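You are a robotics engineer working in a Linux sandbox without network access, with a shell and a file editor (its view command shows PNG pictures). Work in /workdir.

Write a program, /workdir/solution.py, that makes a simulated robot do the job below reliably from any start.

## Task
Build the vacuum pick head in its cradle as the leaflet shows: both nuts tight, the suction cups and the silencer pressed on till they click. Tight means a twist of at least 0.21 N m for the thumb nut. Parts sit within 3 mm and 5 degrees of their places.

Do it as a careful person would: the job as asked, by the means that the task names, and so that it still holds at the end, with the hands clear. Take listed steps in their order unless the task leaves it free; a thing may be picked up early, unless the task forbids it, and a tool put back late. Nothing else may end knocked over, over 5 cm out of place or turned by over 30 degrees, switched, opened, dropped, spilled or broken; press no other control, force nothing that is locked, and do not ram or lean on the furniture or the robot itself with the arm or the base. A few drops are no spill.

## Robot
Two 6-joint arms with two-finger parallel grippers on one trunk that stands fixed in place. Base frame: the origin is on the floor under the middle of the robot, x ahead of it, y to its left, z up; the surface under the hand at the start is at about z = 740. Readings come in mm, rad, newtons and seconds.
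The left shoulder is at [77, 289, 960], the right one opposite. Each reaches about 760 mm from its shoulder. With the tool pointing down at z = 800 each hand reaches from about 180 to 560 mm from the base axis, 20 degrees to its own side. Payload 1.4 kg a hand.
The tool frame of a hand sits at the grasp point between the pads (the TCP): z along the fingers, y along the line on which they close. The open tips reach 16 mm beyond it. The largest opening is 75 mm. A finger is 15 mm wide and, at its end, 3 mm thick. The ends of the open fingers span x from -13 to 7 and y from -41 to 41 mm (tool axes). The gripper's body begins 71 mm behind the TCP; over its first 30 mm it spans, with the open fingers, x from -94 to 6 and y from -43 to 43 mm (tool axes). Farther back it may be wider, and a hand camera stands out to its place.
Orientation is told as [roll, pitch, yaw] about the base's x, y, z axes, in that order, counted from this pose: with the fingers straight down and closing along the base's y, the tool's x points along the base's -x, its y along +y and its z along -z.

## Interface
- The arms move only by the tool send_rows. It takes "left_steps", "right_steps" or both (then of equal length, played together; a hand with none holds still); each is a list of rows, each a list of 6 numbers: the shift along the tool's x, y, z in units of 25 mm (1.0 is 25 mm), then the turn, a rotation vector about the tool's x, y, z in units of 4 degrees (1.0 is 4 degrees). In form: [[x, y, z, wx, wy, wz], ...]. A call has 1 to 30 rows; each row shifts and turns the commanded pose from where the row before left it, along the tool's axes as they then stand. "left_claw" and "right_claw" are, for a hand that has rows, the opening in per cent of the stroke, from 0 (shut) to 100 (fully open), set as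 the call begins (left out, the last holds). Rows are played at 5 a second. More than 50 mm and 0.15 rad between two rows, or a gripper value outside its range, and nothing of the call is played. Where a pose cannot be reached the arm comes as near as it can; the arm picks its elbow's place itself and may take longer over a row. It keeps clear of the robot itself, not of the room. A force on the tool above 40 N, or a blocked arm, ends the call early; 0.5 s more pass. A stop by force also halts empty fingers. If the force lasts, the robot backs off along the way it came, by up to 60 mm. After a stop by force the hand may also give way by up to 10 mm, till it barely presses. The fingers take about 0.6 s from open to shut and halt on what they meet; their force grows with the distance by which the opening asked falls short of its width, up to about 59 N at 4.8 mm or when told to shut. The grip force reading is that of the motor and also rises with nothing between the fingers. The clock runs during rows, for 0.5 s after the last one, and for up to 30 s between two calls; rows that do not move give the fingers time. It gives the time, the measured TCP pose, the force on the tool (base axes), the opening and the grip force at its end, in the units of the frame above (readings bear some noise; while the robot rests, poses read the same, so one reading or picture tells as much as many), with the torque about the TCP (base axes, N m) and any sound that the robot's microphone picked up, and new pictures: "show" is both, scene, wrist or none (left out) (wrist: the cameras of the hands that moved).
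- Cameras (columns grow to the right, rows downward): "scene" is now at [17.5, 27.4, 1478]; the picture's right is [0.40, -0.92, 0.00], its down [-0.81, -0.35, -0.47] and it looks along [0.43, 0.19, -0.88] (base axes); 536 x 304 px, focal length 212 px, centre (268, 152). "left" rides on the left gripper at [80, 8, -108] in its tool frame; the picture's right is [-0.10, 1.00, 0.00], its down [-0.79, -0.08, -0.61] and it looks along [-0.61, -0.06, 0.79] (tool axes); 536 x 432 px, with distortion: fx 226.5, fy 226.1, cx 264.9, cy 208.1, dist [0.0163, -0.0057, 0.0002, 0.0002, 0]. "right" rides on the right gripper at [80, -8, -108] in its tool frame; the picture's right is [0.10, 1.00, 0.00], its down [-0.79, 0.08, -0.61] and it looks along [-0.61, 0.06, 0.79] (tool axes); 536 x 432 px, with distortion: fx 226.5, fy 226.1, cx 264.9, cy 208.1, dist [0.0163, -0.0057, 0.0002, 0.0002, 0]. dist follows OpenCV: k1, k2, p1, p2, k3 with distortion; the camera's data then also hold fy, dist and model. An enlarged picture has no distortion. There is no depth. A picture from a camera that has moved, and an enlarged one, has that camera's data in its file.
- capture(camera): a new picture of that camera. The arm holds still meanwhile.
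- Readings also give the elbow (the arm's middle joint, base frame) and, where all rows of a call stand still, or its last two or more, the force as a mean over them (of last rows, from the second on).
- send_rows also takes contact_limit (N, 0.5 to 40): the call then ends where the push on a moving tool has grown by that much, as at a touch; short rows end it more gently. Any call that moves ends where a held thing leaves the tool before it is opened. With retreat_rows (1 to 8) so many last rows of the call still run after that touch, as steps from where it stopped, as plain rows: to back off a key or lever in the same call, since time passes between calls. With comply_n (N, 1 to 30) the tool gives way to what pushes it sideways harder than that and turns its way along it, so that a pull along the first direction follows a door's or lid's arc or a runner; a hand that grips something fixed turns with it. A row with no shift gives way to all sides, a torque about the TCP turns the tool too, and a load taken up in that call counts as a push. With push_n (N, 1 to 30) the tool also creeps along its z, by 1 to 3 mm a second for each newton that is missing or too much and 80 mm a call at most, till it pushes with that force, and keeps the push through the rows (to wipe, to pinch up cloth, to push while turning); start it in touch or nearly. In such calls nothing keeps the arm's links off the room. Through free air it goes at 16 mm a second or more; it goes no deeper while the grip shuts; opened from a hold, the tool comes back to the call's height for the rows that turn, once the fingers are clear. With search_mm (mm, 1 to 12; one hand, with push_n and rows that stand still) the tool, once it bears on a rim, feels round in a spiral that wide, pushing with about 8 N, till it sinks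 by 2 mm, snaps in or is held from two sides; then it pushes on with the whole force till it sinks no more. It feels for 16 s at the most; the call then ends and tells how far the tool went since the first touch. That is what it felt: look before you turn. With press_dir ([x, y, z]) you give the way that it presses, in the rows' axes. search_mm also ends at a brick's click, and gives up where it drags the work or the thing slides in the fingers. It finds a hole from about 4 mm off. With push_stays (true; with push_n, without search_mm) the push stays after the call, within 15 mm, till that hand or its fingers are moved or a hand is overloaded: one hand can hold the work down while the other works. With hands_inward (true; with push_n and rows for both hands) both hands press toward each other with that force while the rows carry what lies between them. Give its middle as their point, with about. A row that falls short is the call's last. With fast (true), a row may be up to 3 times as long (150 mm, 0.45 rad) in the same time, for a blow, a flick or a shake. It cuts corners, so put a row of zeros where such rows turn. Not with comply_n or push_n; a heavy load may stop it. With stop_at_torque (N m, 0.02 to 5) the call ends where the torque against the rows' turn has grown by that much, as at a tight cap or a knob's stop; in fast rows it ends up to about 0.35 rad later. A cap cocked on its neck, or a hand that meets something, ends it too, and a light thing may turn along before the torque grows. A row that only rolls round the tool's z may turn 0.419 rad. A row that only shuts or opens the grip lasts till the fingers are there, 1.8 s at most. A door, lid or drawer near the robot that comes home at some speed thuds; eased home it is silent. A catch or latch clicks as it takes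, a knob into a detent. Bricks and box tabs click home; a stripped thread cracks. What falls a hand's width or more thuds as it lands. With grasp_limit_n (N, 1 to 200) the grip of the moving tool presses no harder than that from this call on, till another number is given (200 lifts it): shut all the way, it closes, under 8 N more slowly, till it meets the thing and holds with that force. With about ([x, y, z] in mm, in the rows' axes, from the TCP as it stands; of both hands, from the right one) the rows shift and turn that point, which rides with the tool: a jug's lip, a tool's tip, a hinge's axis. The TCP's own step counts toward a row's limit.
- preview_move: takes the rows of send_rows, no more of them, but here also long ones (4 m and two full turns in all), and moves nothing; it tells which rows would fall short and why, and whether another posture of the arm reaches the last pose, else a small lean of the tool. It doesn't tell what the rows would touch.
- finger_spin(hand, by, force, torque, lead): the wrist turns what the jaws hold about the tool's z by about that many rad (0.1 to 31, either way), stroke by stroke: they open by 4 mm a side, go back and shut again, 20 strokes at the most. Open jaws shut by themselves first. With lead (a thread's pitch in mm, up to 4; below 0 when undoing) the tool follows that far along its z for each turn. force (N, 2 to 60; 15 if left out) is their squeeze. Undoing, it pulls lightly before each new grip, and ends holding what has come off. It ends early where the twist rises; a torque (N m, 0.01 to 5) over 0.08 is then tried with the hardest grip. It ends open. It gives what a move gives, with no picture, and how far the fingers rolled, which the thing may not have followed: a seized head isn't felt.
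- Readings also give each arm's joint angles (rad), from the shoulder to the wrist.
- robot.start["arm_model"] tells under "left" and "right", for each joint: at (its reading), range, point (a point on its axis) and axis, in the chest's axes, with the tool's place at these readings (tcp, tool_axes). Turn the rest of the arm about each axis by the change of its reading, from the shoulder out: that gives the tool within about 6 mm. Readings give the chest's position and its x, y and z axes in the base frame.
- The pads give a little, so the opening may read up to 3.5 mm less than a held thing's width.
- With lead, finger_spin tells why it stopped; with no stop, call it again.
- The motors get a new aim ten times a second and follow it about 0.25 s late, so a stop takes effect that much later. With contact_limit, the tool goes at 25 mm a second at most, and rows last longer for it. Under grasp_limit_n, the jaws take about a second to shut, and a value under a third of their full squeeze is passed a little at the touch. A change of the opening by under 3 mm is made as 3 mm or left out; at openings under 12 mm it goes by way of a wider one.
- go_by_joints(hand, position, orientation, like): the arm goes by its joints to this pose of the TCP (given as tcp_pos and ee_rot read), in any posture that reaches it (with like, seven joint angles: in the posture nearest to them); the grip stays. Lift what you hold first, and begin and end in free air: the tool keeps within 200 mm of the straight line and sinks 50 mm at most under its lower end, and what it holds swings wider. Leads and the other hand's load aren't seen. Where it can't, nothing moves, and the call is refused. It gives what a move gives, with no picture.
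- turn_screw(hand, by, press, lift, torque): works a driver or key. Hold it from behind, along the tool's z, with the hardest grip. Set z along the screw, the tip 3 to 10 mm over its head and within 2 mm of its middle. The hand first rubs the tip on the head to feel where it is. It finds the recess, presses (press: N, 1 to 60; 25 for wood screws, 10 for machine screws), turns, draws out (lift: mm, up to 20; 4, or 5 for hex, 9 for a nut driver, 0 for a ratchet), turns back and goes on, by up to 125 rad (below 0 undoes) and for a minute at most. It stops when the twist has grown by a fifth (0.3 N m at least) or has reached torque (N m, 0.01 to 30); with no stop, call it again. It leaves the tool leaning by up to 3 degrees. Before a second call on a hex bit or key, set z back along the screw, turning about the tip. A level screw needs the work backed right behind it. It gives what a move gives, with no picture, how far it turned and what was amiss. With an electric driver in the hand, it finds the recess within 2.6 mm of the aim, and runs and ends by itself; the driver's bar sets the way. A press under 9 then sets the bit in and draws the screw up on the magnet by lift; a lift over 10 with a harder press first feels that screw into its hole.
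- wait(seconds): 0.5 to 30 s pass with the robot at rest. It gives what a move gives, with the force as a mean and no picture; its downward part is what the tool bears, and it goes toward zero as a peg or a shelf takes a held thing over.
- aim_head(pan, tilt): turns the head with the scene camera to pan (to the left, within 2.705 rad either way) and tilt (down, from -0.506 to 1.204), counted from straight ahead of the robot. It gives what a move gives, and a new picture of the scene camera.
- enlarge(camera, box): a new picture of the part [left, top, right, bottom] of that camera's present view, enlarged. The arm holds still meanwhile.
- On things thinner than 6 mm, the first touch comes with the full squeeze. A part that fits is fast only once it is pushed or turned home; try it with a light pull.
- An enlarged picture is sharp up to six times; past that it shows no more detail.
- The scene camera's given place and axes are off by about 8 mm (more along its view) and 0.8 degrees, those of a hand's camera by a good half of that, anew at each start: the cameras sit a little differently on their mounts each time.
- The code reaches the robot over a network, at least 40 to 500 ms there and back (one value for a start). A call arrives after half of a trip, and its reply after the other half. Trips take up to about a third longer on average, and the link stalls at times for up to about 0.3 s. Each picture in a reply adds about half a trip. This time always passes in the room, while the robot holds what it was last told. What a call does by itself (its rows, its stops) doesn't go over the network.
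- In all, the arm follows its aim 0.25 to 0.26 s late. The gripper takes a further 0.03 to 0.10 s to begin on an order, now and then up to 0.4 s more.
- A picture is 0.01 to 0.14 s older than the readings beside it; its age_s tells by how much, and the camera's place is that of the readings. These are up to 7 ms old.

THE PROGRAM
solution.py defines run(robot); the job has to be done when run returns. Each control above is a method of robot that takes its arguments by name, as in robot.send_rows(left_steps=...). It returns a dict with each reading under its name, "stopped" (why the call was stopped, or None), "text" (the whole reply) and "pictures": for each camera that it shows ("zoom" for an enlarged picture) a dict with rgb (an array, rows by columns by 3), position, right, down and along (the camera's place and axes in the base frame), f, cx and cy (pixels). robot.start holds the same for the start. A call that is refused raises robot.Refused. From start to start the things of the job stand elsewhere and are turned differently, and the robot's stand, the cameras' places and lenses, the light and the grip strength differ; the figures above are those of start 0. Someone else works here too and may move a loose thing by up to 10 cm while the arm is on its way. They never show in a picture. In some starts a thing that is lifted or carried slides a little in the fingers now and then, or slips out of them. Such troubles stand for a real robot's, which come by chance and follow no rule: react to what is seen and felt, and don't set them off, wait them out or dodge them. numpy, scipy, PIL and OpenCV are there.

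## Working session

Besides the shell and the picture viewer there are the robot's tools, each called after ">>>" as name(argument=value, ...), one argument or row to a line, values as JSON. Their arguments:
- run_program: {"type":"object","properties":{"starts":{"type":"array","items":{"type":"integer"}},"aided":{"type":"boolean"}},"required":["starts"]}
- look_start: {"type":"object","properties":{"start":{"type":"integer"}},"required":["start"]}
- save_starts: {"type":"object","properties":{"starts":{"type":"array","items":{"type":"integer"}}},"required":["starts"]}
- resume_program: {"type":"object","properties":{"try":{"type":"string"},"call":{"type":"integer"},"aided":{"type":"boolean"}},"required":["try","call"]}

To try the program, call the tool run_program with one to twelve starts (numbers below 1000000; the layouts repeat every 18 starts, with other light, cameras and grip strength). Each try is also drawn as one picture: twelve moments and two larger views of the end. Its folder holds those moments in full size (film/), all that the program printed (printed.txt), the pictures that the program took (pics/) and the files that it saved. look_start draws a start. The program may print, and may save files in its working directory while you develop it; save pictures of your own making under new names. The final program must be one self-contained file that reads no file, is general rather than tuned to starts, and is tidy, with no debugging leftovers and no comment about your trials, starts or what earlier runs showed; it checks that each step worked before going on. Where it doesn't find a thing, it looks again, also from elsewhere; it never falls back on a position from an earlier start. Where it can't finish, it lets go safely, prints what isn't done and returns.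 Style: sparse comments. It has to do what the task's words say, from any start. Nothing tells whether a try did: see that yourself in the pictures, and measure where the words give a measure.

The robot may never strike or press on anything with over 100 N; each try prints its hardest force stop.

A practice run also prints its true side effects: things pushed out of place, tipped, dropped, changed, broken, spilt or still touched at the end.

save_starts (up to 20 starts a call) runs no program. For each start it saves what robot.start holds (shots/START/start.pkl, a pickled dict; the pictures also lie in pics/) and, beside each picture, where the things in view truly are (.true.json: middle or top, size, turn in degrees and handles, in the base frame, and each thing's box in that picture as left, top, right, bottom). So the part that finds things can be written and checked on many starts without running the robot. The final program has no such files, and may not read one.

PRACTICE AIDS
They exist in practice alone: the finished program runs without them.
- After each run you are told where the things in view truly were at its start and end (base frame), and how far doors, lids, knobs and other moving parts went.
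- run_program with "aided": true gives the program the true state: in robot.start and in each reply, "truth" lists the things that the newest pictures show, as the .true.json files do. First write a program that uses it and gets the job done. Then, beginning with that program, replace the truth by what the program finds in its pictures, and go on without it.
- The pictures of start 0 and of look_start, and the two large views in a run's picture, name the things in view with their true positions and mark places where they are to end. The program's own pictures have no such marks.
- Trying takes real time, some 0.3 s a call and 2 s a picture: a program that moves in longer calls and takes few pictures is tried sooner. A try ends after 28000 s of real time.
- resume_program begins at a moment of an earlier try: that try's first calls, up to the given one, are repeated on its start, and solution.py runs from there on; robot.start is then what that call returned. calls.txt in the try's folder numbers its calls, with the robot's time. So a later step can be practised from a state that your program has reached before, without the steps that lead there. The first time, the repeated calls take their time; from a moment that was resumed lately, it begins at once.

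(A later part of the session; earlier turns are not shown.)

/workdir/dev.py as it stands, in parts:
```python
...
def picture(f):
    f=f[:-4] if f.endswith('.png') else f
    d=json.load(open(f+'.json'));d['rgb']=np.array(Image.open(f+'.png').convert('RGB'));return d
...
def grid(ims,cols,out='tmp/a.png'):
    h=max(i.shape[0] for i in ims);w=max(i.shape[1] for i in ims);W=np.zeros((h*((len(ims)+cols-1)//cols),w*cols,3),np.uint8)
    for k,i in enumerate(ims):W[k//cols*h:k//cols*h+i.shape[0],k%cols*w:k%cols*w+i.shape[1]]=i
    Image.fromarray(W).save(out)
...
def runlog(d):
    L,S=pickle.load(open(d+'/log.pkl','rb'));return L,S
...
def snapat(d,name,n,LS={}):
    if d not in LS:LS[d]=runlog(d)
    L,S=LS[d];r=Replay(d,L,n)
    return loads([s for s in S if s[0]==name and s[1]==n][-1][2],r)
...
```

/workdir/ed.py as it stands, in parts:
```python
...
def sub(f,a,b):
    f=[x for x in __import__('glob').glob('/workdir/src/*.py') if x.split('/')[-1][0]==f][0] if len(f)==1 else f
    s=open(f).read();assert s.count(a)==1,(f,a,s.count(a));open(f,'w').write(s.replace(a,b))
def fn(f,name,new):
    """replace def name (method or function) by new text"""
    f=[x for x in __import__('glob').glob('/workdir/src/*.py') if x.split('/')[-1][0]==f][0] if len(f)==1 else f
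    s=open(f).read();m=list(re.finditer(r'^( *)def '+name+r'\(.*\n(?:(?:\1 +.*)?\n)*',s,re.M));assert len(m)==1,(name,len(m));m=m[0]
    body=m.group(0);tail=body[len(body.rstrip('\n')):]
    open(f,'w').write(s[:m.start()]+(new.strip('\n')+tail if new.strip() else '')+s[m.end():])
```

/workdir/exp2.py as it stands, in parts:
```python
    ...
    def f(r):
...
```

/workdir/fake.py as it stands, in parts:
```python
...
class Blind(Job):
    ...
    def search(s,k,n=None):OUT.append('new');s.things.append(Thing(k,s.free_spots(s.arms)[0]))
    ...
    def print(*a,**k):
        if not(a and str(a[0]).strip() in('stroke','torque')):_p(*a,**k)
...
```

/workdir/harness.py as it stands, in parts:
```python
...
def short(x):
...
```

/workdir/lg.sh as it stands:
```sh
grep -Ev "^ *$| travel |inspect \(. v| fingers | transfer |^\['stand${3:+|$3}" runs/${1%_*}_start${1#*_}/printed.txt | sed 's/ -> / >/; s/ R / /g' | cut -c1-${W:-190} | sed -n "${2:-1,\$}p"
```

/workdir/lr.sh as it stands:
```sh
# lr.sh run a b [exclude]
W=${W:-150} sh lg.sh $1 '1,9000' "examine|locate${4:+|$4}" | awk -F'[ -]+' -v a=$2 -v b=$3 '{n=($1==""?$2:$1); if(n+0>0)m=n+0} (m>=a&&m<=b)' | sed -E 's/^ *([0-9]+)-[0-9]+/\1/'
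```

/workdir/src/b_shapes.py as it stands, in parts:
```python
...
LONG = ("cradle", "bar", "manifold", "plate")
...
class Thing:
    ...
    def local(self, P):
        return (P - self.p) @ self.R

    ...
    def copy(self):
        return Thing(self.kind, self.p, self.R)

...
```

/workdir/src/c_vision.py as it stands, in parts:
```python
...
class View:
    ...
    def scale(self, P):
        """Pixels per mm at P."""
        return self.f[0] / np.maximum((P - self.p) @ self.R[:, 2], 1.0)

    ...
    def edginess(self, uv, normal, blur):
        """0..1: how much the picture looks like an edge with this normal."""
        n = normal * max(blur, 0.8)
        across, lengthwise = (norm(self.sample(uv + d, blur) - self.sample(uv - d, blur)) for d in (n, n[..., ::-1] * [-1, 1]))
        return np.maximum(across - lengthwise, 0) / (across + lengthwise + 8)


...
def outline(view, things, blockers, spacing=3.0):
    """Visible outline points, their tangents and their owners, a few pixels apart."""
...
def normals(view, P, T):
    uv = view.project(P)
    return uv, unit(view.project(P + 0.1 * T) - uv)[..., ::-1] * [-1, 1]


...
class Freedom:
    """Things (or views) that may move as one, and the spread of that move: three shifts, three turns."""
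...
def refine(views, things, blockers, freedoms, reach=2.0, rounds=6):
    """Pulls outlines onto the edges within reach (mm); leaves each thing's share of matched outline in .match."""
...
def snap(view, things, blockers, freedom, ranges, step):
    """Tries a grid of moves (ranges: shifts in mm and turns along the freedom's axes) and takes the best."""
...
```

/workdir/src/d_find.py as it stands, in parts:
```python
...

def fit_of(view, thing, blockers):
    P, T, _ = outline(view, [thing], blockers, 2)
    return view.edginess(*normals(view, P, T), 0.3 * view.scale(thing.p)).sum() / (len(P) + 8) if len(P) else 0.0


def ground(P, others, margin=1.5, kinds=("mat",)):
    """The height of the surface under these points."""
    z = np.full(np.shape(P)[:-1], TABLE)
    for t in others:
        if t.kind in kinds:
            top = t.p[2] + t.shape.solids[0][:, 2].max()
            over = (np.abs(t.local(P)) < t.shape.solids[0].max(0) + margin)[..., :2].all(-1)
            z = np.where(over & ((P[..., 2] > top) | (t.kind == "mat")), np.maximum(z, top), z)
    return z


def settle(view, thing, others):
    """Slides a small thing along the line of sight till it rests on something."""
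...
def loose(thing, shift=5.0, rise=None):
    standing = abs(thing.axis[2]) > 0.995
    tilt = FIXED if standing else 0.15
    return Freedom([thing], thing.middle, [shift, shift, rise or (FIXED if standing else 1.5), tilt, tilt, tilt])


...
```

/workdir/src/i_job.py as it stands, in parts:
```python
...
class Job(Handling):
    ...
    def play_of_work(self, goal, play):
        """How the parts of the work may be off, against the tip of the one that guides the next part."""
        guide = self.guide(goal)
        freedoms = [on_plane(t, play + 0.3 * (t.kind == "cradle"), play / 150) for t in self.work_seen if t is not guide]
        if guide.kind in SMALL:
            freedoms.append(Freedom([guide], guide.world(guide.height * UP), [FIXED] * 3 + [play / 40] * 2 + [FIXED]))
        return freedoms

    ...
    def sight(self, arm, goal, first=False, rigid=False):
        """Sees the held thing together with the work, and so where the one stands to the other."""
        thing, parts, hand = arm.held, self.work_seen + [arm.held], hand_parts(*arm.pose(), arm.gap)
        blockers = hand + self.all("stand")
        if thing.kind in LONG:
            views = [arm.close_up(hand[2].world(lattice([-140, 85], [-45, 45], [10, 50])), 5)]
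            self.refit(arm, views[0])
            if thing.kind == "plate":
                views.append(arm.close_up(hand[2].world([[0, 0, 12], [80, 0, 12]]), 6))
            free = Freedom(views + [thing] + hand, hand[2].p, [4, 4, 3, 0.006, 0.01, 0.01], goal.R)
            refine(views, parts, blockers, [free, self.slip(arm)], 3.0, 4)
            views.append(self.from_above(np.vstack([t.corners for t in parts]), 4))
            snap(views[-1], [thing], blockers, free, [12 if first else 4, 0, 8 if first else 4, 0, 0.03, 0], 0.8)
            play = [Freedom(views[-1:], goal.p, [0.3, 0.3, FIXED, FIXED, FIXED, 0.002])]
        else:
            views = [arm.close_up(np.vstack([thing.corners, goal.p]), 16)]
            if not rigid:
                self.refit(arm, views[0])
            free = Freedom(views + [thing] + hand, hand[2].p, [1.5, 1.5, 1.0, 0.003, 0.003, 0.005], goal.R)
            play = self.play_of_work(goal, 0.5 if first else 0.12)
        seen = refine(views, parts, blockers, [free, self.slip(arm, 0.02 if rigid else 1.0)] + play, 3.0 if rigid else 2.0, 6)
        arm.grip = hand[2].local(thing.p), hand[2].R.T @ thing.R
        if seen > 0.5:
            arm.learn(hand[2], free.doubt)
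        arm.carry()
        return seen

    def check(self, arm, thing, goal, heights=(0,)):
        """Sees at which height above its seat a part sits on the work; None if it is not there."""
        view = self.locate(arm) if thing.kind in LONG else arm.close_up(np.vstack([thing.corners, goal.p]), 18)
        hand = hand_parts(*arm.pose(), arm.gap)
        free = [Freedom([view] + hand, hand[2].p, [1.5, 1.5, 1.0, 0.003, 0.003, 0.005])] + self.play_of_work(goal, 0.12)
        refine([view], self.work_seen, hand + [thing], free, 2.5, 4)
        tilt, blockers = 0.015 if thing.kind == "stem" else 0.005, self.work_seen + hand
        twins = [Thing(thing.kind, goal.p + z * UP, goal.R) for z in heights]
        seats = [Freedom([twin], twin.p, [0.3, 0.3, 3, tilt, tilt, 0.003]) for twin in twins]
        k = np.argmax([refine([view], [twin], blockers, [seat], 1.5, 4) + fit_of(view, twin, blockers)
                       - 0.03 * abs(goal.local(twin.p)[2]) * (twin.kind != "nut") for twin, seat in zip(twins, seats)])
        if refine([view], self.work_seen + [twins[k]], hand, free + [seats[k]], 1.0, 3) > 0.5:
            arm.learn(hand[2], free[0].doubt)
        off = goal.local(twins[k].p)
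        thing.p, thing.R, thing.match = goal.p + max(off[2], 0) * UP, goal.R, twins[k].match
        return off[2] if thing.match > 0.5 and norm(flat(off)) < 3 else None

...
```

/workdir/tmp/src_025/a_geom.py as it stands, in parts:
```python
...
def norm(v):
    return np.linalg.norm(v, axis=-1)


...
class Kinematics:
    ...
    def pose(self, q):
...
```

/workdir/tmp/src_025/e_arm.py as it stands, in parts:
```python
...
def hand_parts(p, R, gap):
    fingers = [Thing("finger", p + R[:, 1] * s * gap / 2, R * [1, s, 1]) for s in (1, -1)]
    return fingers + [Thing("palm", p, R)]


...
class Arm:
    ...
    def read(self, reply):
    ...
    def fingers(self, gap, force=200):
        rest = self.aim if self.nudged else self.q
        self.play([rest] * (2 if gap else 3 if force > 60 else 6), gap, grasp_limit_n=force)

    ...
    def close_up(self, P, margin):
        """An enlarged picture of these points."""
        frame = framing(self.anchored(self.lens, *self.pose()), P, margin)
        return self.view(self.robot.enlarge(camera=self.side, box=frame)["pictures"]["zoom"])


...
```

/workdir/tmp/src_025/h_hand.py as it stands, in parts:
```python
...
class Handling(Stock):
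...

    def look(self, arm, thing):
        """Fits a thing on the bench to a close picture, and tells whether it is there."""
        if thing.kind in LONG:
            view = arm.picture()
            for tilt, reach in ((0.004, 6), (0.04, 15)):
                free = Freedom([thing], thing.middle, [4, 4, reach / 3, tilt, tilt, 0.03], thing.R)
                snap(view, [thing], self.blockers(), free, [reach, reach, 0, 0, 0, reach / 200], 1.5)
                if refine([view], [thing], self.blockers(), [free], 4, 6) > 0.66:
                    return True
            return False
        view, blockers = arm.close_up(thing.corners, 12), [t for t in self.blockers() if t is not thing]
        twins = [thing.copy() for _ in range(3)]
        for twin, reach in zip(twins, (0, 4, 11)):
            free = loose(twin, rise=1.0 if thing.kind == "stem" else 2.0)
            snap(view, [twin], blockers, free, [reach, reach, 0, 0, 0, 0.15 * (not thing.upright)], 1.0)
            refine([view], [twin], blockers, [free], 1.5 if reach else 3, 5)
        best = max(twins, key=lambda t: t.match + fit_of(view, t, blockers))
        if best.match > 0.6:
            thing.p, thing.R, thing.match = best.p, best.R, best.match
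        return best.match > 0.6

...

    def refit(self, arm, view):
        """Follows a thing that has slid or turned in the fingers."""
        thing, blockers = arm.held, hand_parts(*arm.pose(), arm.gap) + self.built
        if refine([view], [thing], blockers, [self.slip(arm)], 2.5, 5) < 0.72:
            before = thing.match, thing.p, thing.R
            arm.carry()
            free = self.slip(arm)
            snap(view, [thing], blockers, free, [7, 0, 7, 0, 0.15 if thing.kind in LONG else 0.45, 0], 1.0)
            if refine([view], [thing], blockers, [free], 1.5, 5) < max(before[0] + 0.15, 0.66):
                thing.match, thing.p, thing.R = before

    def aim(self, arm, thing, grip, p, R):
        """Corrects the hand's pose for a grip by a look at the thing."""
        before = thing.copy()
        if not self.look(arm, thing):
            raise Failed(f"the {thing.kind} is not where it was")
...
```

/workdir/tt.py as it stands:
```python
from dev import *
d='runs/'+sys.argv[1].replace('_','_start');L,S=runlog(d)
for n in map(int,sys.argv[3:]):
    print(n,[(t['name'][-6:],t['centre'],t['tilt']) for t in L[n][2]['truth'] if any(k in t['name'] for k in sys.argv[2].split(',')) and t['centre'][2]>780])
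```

```bash
cd /workdir && export OMP_NUM_THREADS=1 && python show.py 025_74 1020 1086 1113 1134 1147 1141 | grep -v work; grep -hE "inspect|pick \(. cup" runs/025_start*/printed.txt | grep -B1 "pick" | grep -v "^--" | paste - - | sed -E 's/ *([0-9]+)-[0-9]+ inspect +-> +/\1 /; s/grip//; s/\s+[0-9]+-[0-9]+ pick \((.) .* (g[-0-9]+)\).*/ \1\2/' | tr '\n' ';'
```

```text
1020 inspect (L) 
1086 inspect (L) 
1113 inspect (L) 
1134 inspect (L) 
1147 sight (L cup[416.6,294.1,837.0]) 0.67
1141 sight (L cup[416.6,294.1,837.0]) 0.69
1150 1.00  [1.5,0.1,25.7] [-10.5,-0.6] Lg10;1178 0.99  [4.3,0.2,24.5] [-19.4,-0.4] Rg20;1212 1.00  [0.2,0.0,25.6] [0.1,-0.1] Rg0;1236 0.99  [3.3,-0.3,24.3] [-19.2,0.4] Lg20;1265 1.00  [-0.0,0.0,25.3] [0.2,-0.0] Rg0;1287 1.00  [0.9,-0.2,24.5] [-19.0,0.2] Lg20;1046 0.70  [2.6,0.8,24.6] [-9.1,-0.0] Lg20;1113 0.73  [1.6,0.5,20.1] [8.0,-0.1] Lg0;1134 0.78  [0.4,0.4,20.4] [-3.0,-0.1] Lg20;1163 0.98  [2.6,0.6,24.4] [-18.7,-2.0] Lg20;1189 0.83  [1.8,-0.3,25.6] [-12.5,-0.1] Lg20;1084 0.83  [2.7,-0.2,23.5] [-13.3,0.5] Lg20;1131 1.00  [4.4,-0.3,24.3] [-19.6,0.4] Lg20;1180 0.84  [4.2,-0.3,23.0] [-17.1,0.1] Lg20;1208 0.98  [4.7,0.2,23.7] [-19.6,-0.1] Rg20;996 0.87  [3.3,0.1,23.0] [-17.6,0.3] Lg20;1021 1.00  [2.7,-0.2,24.6] [-19.8,0.1] Lg20;1043 0.89  [-6.7,0.2,23.9] [20.4,0.2] Lg-20;1066 0.99  [-0.7,0.0,26.1] [-0.7,-0.0] Rg0;1086 1.00  [-0.4,-0.2,25.4] [-0.4,0.0] Lg0;1101 0.99  [-0.1,-0.1,25.5] [0.1,-0.2] Lg0;1131 1.00  [-0.7,-0.1,25.7] [-0.2,0.1] Lg0;1155 1.00  [5.3,-0.4,24.9] [-19.6,1.0] Lg20;1206 1.00  [0.6,-0.1,25.4] [-0.3,0.1] Lg0;1395 0.83  [-5.3,0.5,19.5] [22.9,0.1] Lg-20;1429 0.99  [2.7,0.1,24.6] [-19.3,0.1] Rg20;1449 1.00  [3.4,-0.2,24.8] [-19.3,0.2] Lg20;1478 1.00  [3.4,0.0,26.0] [-19.5,0.3] Rg20;1500 1.00  [-1.4,-0.1,25.3] [-0.0,-0.0] Lg0;1523 1.00  [1.3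,0.1,26.6] [-9.8,0.1] Rg10;1543 1.00  [-2.5,-0.1,26.0] [0.2,0.2] Lg0;964 1.00  [5.1,0.2,25.4] [-20.0,-0.4] Rg20;992 0.99  [2.0,-0.6,24.2] [-10.7,1.6] Lg10;1022 0.95  [-6.5,0.1,23.3] [19.7,0.1] Lg-20;1047 0.98  [-2.8,-0.2,24.9] [9.7,0.4] Rg-10;1065 1.00  [-0.6,-0.0,23.8] [0.0,-0.2] Lg0;
```

View /workdir/tmp/a.png

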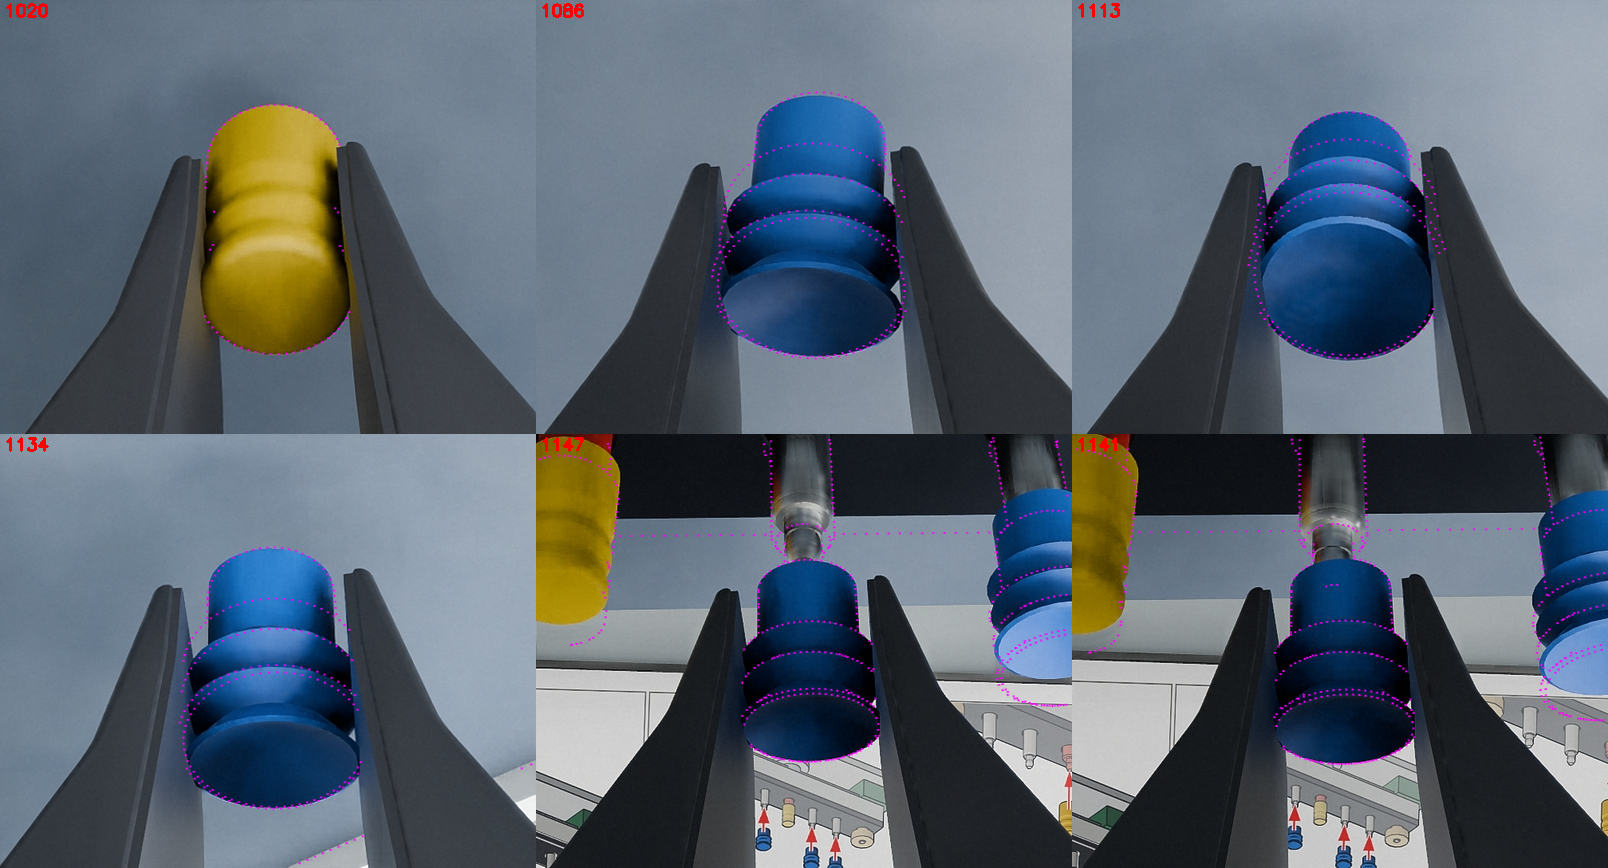

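```bash
cd /workdir && export OMP_NUM_THREADS=1 && python - <<'E'
from ed import *
open('src/c_vision.py','a').write('''

def fit_of(view, thing, blockers):
    P, T, _ = outline(view, [thing], blockers, 2)
    return view.edginess(*normals(view, P, T), 0.3 * view.scale(thing.p)).sum() / (len(P) + 8) if len(P) else 0.0


def best_fit(view, thing, blockers, freedom_of, searches, step=1.0):
    """Fits a copy of the thing after each of ever wider searches (ranges, reach), and returns the best copy."""
    blockers, twins = [b for b in blockers if b is not thing], []
    for k, (ranges, reach) in enumerate(searches):
        twin = thing.copy()
        free = freedom_of(twin)
        snap(view, [twin], blockers, free, np.zeros(6) + ranges, step)
        twins.append((refine([view], [twin], blockers, [free], reach, 5) + fit_of(view, twin, blockers) - 0.015 * k, twin))
    return max(twins, key=lambda f: f[0])[1]
''')
fn('d','fit_of','')
fn('h','look','''
    def look(self, arm, thing):
        """Fits a thing on the bench to a close picture, and tells whether it is there."""
        if thing.kind in LONG:
            view = arm.picture()
            for tilt, reach in ((0.004, 6), (0.04, 15)):
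                free = Freedom([thing], thing.middle, [4, 4, reach / 3, tilt, tilt, 0.03], thing.R)
                snap(view, [thing], self.blockers(), free, [reach, reach, 0, 0, 0, reach / 200], 1.5)
                if refine([view], [thing], self.blockers(), [free], 4, 6) > 0.66:
                    return True
            return False
        searches = [(0, 3)] + [([r, r, 0, 0, 0, 0.15 * (not thing.upright)], 1.5) for r in (4, 11)]
        best = best_fit(arm.close_up(thing.corners, 12), thing, self.blockers(),
                        lambda t: loose(t, rise=1.0 if t.kind == "stem" else 2.0), searches)
        if best.match > 0.6:
            thing.p, thing.R, thing.match = best.p, best.R, best.match
        return best.match > 0.6
''')
fn('h','slip','''
    def slip(self, arm, thing, share=1.0):
        p, R = arm.pose()
        roll = 0.03 if thing.kind == "cup" else 0.01
        return Freedom([thing], p + 10 * R[:, 2], share * np.array([1.5, 0.5, 1.5, roll, 0.08, 0.01]), R)
''')
fn('h','refit','''
    def refit(self, arm, view):
        """Follows a thing that has slid or turned in the fingers."""
        thing, blockers = arm.held, hand_parts(*arm.pose(), arm.gap) + self.built
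        if thing.kind in LONG:
            searches = [(0, 2.5), ([7, 0, 7, 0, 0.15, 0], 1.5)]
        else:
            searches = [(0, 1.2), (0, 2.5), ([5, 0, 0, 0, 0, 0], 1.2), ([7, 0, 7, 0.12, 0.45, 0], 1.5)]
        best = best_fit(view, thing, blockers, lambda t: self.slip(arm, t), searches[:1])
        if best.match < (0.72 if thing.kind in LONG else 0.96):
            other = best_fit(view, thing, blockers, lambda t: self.slip(arm, t), searches)
            if other.match > max(best.match + (0.15 if thing.kind in LONG else 0.02), 0.66):
                best = other
        thing.p, thing.R, thing.match = best.p, best.R, best.match
''')
sub('i','[free, self.slip(arm)]','[free, self.slip(arm, thing)]')
sub('i','self.slip(arm, 0.02 if rigid else 1.0)','self.slip(arm, thing, 0.02 if rigid else 1.0)')
sub('i','''            play = self.play_of_work(goal, 0.5 if first else 0.12)
''','''            snap(views[0], self.work_seen, blockers + [thing], free, [5, 5, 0, 0, 0, 0], 1.0)
            play = self.play_of_work(goal, 0.5 if first else 0.12)
''')
sub('i','''        refine([view], self.work_seen, hand + [thing], free, 2.5, 4)
''','''        snap(view, self.work_seen, hand + [thing], free[0], [5, 5, 0, 0, 0, 0], 1.0)
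        refine([view], self.work_seen, hand + [thing], free, 2.0, 4)
''')
E
cat > t70.py <<'E'
from dev import *
import re
what=sys.argv[1];R={}
for d in sorted(glob.glob('runs/025*')):
    L,S=runlog(d);T=open(d+'/printed.txt').read()
    for nm,n,_ in S:
        if nm!=what:continue
        j,a,k=snapat(d,nm,n);arm=a[0];kind=arm.held.kind
        if kind in LONG:continue
        m=re.search(rf'^ *{n}-\d+ {nm} +-> +([\d.]+)(?: off (\S+))?.* grip (\S+) (\S+)',T,re.M);m0=float(m[1]);g0=np.r_[eval(m[3]),eval(m[4])]
        t0=time.time();r=getattr(j,nm)(*a,**k);r=r or arm.held.match;g=np.r_[arm.grip[0],arm.grip[1][:2,2]*57.3]
        o=a[1].local(arm.held.p)-eval(m[2]) if m[2] else np.zeros(3)
        R.setdefault(kind,[]).append((m0,r,time.time()-t0,*o))
        if np.abs((g-g0)/[1.5,1.5,1.5,4,4]).max()>1 or norm(o)>2.2 or r<.8:print(d[-2:],n,kind,m0,short(r),short(g0),short(g),short(o) if m[2] else '')
for k,v in R.items():print(k,len(v),np.mean(v,0).round(2),np.min(v,0)[:2].round(2))
E
(python t70.py inspect > tmp/f0.txt 2>&1 & python t70.py sight > tmp/f1.txt 2>&1; wait); cat tmp/f0.txt tmp/f1.txt
```

```text
74 1020 silencer 0.86 0.93 [-0.4,0.2,23.5,1.0,-0.3] [-2.0,-0.1,26.7,-3.0,-0.1] 
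74 1046 cup 0.7 0.99 [2.6,0.8,24.6,-9.1,-0.0] [3.0,2.6,25.8,-20.2,-8.8] 
74 1086 cup 0.74 0.98 [4.9,1.7,20.0,-3.5,-3.6] [3.8,1.7,24.4,-19.3,-5.7] 
74 1113 cup 0.73 1.00 [1.6,0.5,20.1,8.0,-0.1] [-1.9,0.4,26.9,-1.2,-1.5] 
74 1134 cup 0.78 1.00 [0.4,0.4,20.4,-3.0,-0.1] [-0.4,0.4,24.3,-18.9,-1.6] 
74 1189 cup 0.83 0.99 [1.8,-0.3,25.6,-12.5,-0.1] [1.9,-0.4,26.6,-19.0,0.7] 
75 1061 silencer 0.95 0.99 [2.7,-0.0,22.6,-9.4,0.2] [2.0,-0.2,24.9,-14.8,0.2] 
75 1084 cup 0.83 1.00 [2.7,-0.2,23.5,-13.3,0.5] [2.8,-0.3,24.3,-19.4,0.4] 
83 1395 cup 0.83 1.00 [-5.3,0.5,19.5,22.9,0.1] [-14.1,-0.2,23.0,32.2,0.4] 
filter 63 [0.98 0.98 0.07 0.   0.   0.  ] [0.94 0.94]
stem 64 [0.97 0.97 0.2  0.   0.   0.  ] [0.76 0.9 ]
cartridge 13 [0.92 0.94 0.39 0.   0.   0.  ] [0.85 0.88]
nut 18 [0.96 0.96 0.14 0.   0.   0.  ] [0.92 0.92]
silencer 13 [0.96 0.97 0.14 0.   0.   0.  ] [0.86 0.92]
cup 44 [0.95 0.99 0.13 0.   0.   0.  ] [0.7  0.94]
73 126 filter 0.7 0.80 [1.6,-0.1,20.4,-10.6,0.2] [1.6,-0.1,20.4,-10.6,0.2] [0.5,0.5,-1.7]
73 236 filter 0.91 0.99 [-1.7,0.0,22.1,10.0,-0.5] [-1.7,0.0,22.1,10.0,-0.5] [2.2,-1.2,2.6]
73 238 filter 0.96 0.99 [-1.7,0.0,22.0,10.0,-0.5] [-1.7,0.0,22.0,10.0,-0.5] [3.4,-0.0,0.7]
73 242 filter 0.96 0.98 [-1.7,0.1,22.1,10.1,-0.5] [-1.7,0.1,22.1,10.1,-0.5] [3.5,-0.0,0.2]
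73 244 filter 0.97 0.99 [-1.7,0.1,22.1,10.1,-0.5] [-1.7,0.1,22.1,10.1,-0.5] [3.8,0.1,0.5]
73 312 stem 0.88 0.94 [7.1,0.0,37.3,-10.0,-0.1] [6.9,0.0,37.7,-10.2,-0.1] [0.7,0.7,-2.2]
73 316 stem 0.9 0.93 [8.0,-0.1,35.8,-9.5,-0.2] [7.6,-0.0,36.9,-10.3,-0.2] [0.8,0.8,-2.4]
73 830 nut 0.8 0.95 [-0.4,0.1,20.8,-0.2,-0.5] [-0.4,0.1,20.8,-0.2,-0.4] [1.1,1.8,-3.2]
74 220 stem 0.8 0.91 [1.1,-0.1,39.4,-10.3,0.2] [0.7,-0.1,40.5,-11.1,0.1] [0.4,1.3,-2.1]
74 1049 cup 0.83 0.96 [3.6,2.0,22.2,-4.3,-2.0] [3.0,2.6,25.8,-20.1,-8.8] [-0.8,1.0,-3.4]
74 1054 cup 0.81 0.94 [4.5,2.3,20.8,-3.3,-4.5] [4.0,2.5,24.5,-20.2,-8.3] [-0.3,0.7,-3.7]
74 1058 cup 0.84 0.97 [4.9,2.4,20.5,-3.8,-5.2] [3.9,2.5,24.6,-20.2,-8.2] [-0.1,1.1,-4.0]
74 1062 cup 0.86 0.98 [5.2,2.4,20.2,-4.1,-5.5] [4.0,2.5,24.5,-20.2,-8.1] [-0.1,1.4,-4.2]
74 1064 cup 0.84 0.95 [5.6,2.4,19.8,-4.3,-5.5] [3.9,2.4,24.7,-20.1,-7.9] [0.0,2.1,-4.7]
74 1069 cup 0.88 0.98 [5.1,2.1,20.1,-3.8,-4.9] [3.8,2.2,24.6,-19.8,-7.2] [-0.0,1.6,-4.3]
74 1071 cup 0.86 0.98 [5.6,2.1,19.5,-4.1,-4.8] [3.7,2.1,24.7,-19.6,-7.0] [0.0,2.3,-4.9]
74 1078 cup 0.86 0.96 [5.5,1.9,19.6,-4.3,-4.0] [3.6,1.9,24.7,-19.4,-6.2] [-0.1,2.3,-4.9]
74 1141 cup 0.7 0.95 [0.3,0.2,23.2,-18.6,-1.0] [0.3,0.2,23.2,-18.5,-0.9] [0.0,0.7,3.2]
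74 1147 cup 0.68 0.97 [0.3,0.2,23.2,-18.6,-1.0] [0.3,0.2,23.2,-18.6,-0.9] [0.0,0.5,4.0]
74 1149 cup 0.72 0.96 [0.2,0.2,23.3,-18.6,-0.9] [0.2,0.2,23.3,-18.6,-0.9] [-0.1,0.8,5.0]
74 1192 cup 0.89 0.96 [1.8,-0.3,25.7,-12.4,-0.5] [1.8,-0.3,26.6,-19.0,0.7] [0.1,0.1,-0.9]
74 1195 cup 0.9 0.97 [2.6,-0.1,24.8,-13.5,-0.2] [2.5,-0.4,25.7,-18.9,0.7] [0.3,0.1,-0.8]
75 290 filter 0.91 0.96 [-1.2,0.1,20.7,9.1,-0.3] [-1.2,0.1,20.8,9.2,-0.3] [-2.3,-0.1,-0.1]
75 295 filter 0.91 0.97 [-1.2,0.1,20.8,9.1,-0.3] [-1.2,0.1,20.8,9.1,-0.3] [-2.2,-0.1,-0.0]
75 299 filter 0.93 0.96 [-1.2,0.1,20.7,9.2,-0.4] [-1.2,0.1,20.7,9.2,-0.4] [-2.4,0.0,-0.1]
75 326 stem 0.98 0.98 [-9.0,0.1,32.5,20.0,0.2] [-9.9,-0.0,34.1,19.7,0.2] [0.0,-0.1,-2.0]
75 329 stem 0.97 0.98 [-8.8,0.2,32.3,20.0,0.2] [-9.8,-0.0,34.0,19.7,0.2] [0.1,-0.3,-2.1]
75 395 stem 0.98 0.98 [-9.6,-0.1,33.6,19.8,0.2] [-10.8,-0.1,35.8,19.4,0.2] [0.2,0.1,-2.6]
75 400 stem 0.96 0.95 [-9.5,-0.1,33.3,19.9,0.1] [-10.8,-0.0,35.6,19.5,0.1] [-0.0,0.1,-2.6]
75 404 stem 0.96 0.94 [-9.5,-0.1,33.2,19.9,0.1] [-10.7,-0.0,35.5,19.5,0.1] [-0.0,0.2,-2.6]
75 408 stem 0.98 0.96 [-9.4,-0.1,33.2,19.9,0.1] [-10.7,-0.0,35.6,19.4,0.1] [0.1,0.1,-2.6]
75 1064 silencer 0.92 0.92 [3.1,0.0,21.8,-8.2,0.3] [2.0,-0.2,25.1,-15.9,0.3] [1.0,1.3,-3.1]
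80 857 nut 0.91 0.92 [-2.4,-0.0,22.3,9.7,-0.5] [-2.4,-0.0,22.3,9.7,-0.5] [1.2,0.5,2.0]
81 287 cartridge 0.88 0.89 [-10.6,-0.1,37.0,19.5,0.3] [-11.6,-0.2,38.9,19.2,0.3] [-0.1,-0.1,-2.4]
81 290 cartridge 0.87 0.91 [-9.3,0.5,35.6,18.7,-0.3] [-11.5,-0.2,38.9,19.2,0.4] [-0.2,-1.1,-4.2]
81 293 cartridge 0.87 0.90 [-9.5,0.1,35.0,19.5,0.3] [-11.4,-0.2,38.6,19.2,0.3] [0.0,-0.6,-4.4]
83 1398 cup 0.84 0.86 [-3.3,0.7,18.3,20.8,0.2] [-4.6,-0.7,20.6,19.1,3.6] [-0.9,-1.1,-2.6]
84 235 stem 0.94 0.93 [-9.3,0.1,35.1,20.0,-0.2] [-10.3,-0.0,36.8,19.6,-0.1] [-0.2,-0.2,-2.0]
84 240 stem 0.98 0.96 [-8.8,0.1,34.5,20.0,-0.1] [-10.1,0.0,36.6,19.5,-0.2] [-0.0,-0.3,-2.6]
84 244 stem 0.97 0.96 [-8.7,0.1,34.3,20.0,-0.1] [-10.0,-0.0,36.4,19.6,-0.1] [-0.0,-0.3,-2.5]
89 146 filter 0.85 0.99 [-3.2,-0.0,18.6,9.9,-0.2] [-3.2,-0.0,18.6,9.9,-0.2] [0.6,2.4,1.2]
89 154 filter 0.89 0.99 [-3.1,-0.0,18.6,9.5,-0.1] [-3.1,-0.0,18.6,9.5,-0.1] [-0.4,2.4,3.2]
89 158 filter 0.96 0.89 [-3.1,-0.0,18.6,9.5,0.0] [-3.1,-0.0,18.6,9.5,-0.0] [1.3,2.4,3.7]
89 162 filter 0.9 0.91 [-3.1,-0.0,18.6,9.5,0.0] [-3.1,-0.0,18.6,9.5,0.0] [-0.4,-0.1,-2.3]
89 416 cartridge 0.91 0.93 [-8.9,0.1,36.3,19.2,0.0] [-10.4,-0.0,39.3,18.9,-0.0] [0.0,-0.4,-3.6]
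89 420 cartridge 0.94 0.96 [-8.4,0.1,35.5,19.1,0.2] [-10.2,-0.1,39.1,18.9,0.1] [0.2,-0.4,-4.2]
filter 132 [ 0.92  0.95  0.13  0.26  0.16 -0.17] [0.7 0.8]
stem 80 [ 0.89  0.93  0.36  0.07 -0.01 -0.93] [0.68 0.84]
cartridge 16 [ 0.9   0.94  0.36 -0.   -0.07 -1.08] [0.85 0.89]
nut 59 [ 0.92  0.93  0.24  0.08  0.02 -0.01] [0.79 0.84]
silencer 25 [ 0.92  0.92  0.2   0.02  0.05 -0.15] [0.83 0.88]
cup 132 [ 0.93  0.95  0.26 -0.02  0.1  -0.21] [0.68 0.84]
```

```bash
cd /workdir && export OMP_NUM_THREADS=1 && cat > shows.sh <<'E'
i=0; for a in "$@"; do i=$((i+1)); python show.py $a | grep -v work; cp tmp/a.png tmp/b$i.png; done
python - $i <<'F'
import sys;from dev import *
ims=[]
for k in range(int(sys.argv[1])):
    im=np.array(Image.open(f'tmp/b{k+1}.png'))
    ims+=[im[y:y+432,x:x+536] for y in range(0,im.shape[0],432) for x in range(0,im.shape[1],536) if im[y:y+432,x:x+536].any()]
grid(ims,3)
F
E
sh shows.sh "025_73 236 244" "025_75 295" "025_83 1395 1398" "025_89 158"; sh lr.sh 025_73 230 250 reach;  python tt.py 025_73 filter 236 238 244 245 250 | cut -c1-200;  sh lr.sh 025_89 144 164 reach
```

```text
236 sight (L filter[470.7,85.5,802.6]) 0.99
244 sight (L filter[470.7,85.5,802.6]) 0.99
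295 sight (R filter[475.6,31.8,803.7]) 0.97
1395 inspect (L) 
1398 sight (L cup[559.9,137.0,837.0] True) 0.86
158 sight (R filter[389.0,105.6,805.6]) 0.89
231 sight  >0.97 off [-0.9,-2.7,24.5] tilt [-0.4,-0.5] grip [-1.8,0.0,22.2] [10.2,-0.4] 
236 sight  >0.91 off [-1.7,0.7,7.5] tilt [0.3,0.0] grip [-1.7,0.0,22.1] [10.0,-0.5] 
238 sight  >0.96 off [-2.0,-0.7,8.9] tilt [-0.0,0.1] grip [-1.7,0.0,22.0] [10.0,-0.5] 
242 sight  >0.96 off [0.5,-0.2,10.0] tilt [-0.4,0.3] grip [-1.7,0.1,22.1] [10.1,-0.5] 
243 work  >3.33 off [-0.8,-0.2,3.3] F [-4.5,1.0,1.8]  
244 sight  >0.97 off [-0.3,-0.4,3.8] tilt [0.0,0.5] grip [-1.7,0.1,22.1] [10.1,-0.5] 
232 enter  >  
   filter px 163.02470587079847 29.574096929059674
248 seated  >True  
249 next_move (filter[342.3,-280.9,746.0] filter[507.4,95.5,805.0]) >(0.06 g0 filter[350.0,-36.0,746.0])  2s
249 pick (R filter[340.1,-281.2,779.6] g0) >  
249 fetch  >L  5s
249 attempt (filter (76.00 0 40.50) 21.50) > t=512.6 6s
236 [('filter', [397.0, 63.0, 792.0], 0), ('filter', [471.0, 82.0, 818.0], 1), ('filter', [360.0, 53.0, 792.0], 0)]
238 [('filter', [397.0, 63.0, 792.0], 0), ('filter', [472.0, 82.0, 818.0], 1), ('filter', [360.0, 53.0, 792.0], 0)]
244 [('filter', [397.0, 63.0, 792.0], 0), ('filter', [474.0, 83.0, 813.0], 2), ('filter', [360.0, 53.0, 792.0], 0)]
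245 [('filter', [397.0, 63.0, 792.0], 0), ('filter', [474.0, 83.0, 813.0], 2), ('filter', [360.0, 53.0, 792.0], 0)]
250 [('filter', [397.0, 63.0, 792.0], 0), ('filter', [470.0, 83.0, 809.0], 41), ('filter', [360.0, 53.0, 792.0], 0)]
146 sight  >0.85 off [1.1,0.3,5.2] tilt [-0.4,-0.2] grip [-3.2,-0.0,18.6] [9.9,-0.2] 
147 work  >0.06 off [1.5,0.9,0.1] F [6.5,6.1,4.0]  
148 sight  >0.90 off [2.2,2.6,1.7] tilt [-0.1,0.0] grip [-3.2,-0.0,18.6] [9.9,-0.2] 
154 sight  >0.89 off [0.9,-0.4,2.7] tilt [-0.2,-0.5] grip [-3.1,-0.0,18.6] [9.5,-0.1] 
158 sight  >0.96 off [-4.2,-0.4,-0.9] tilt [0.5,-0.5] grip [-3.1,-0.0,18.6] [9.5,0.0] 
162 sight  >0.90 off [-1.3,-0.3,7.9] tilt [0.3,-0.2] grip [-3.1,-0.0,18.6] [9.5,0.0] 
163 work  >-0.68 off [-0.8,-0.7,-0.7] F [5.0,6.0,3.5]  
164 sight  >0.97 off [-1.2,-0.9,-0.0] tilt [0.4,-0.0] grip [-3.1,-0.0,18.6] [9.5,0.0] 
```

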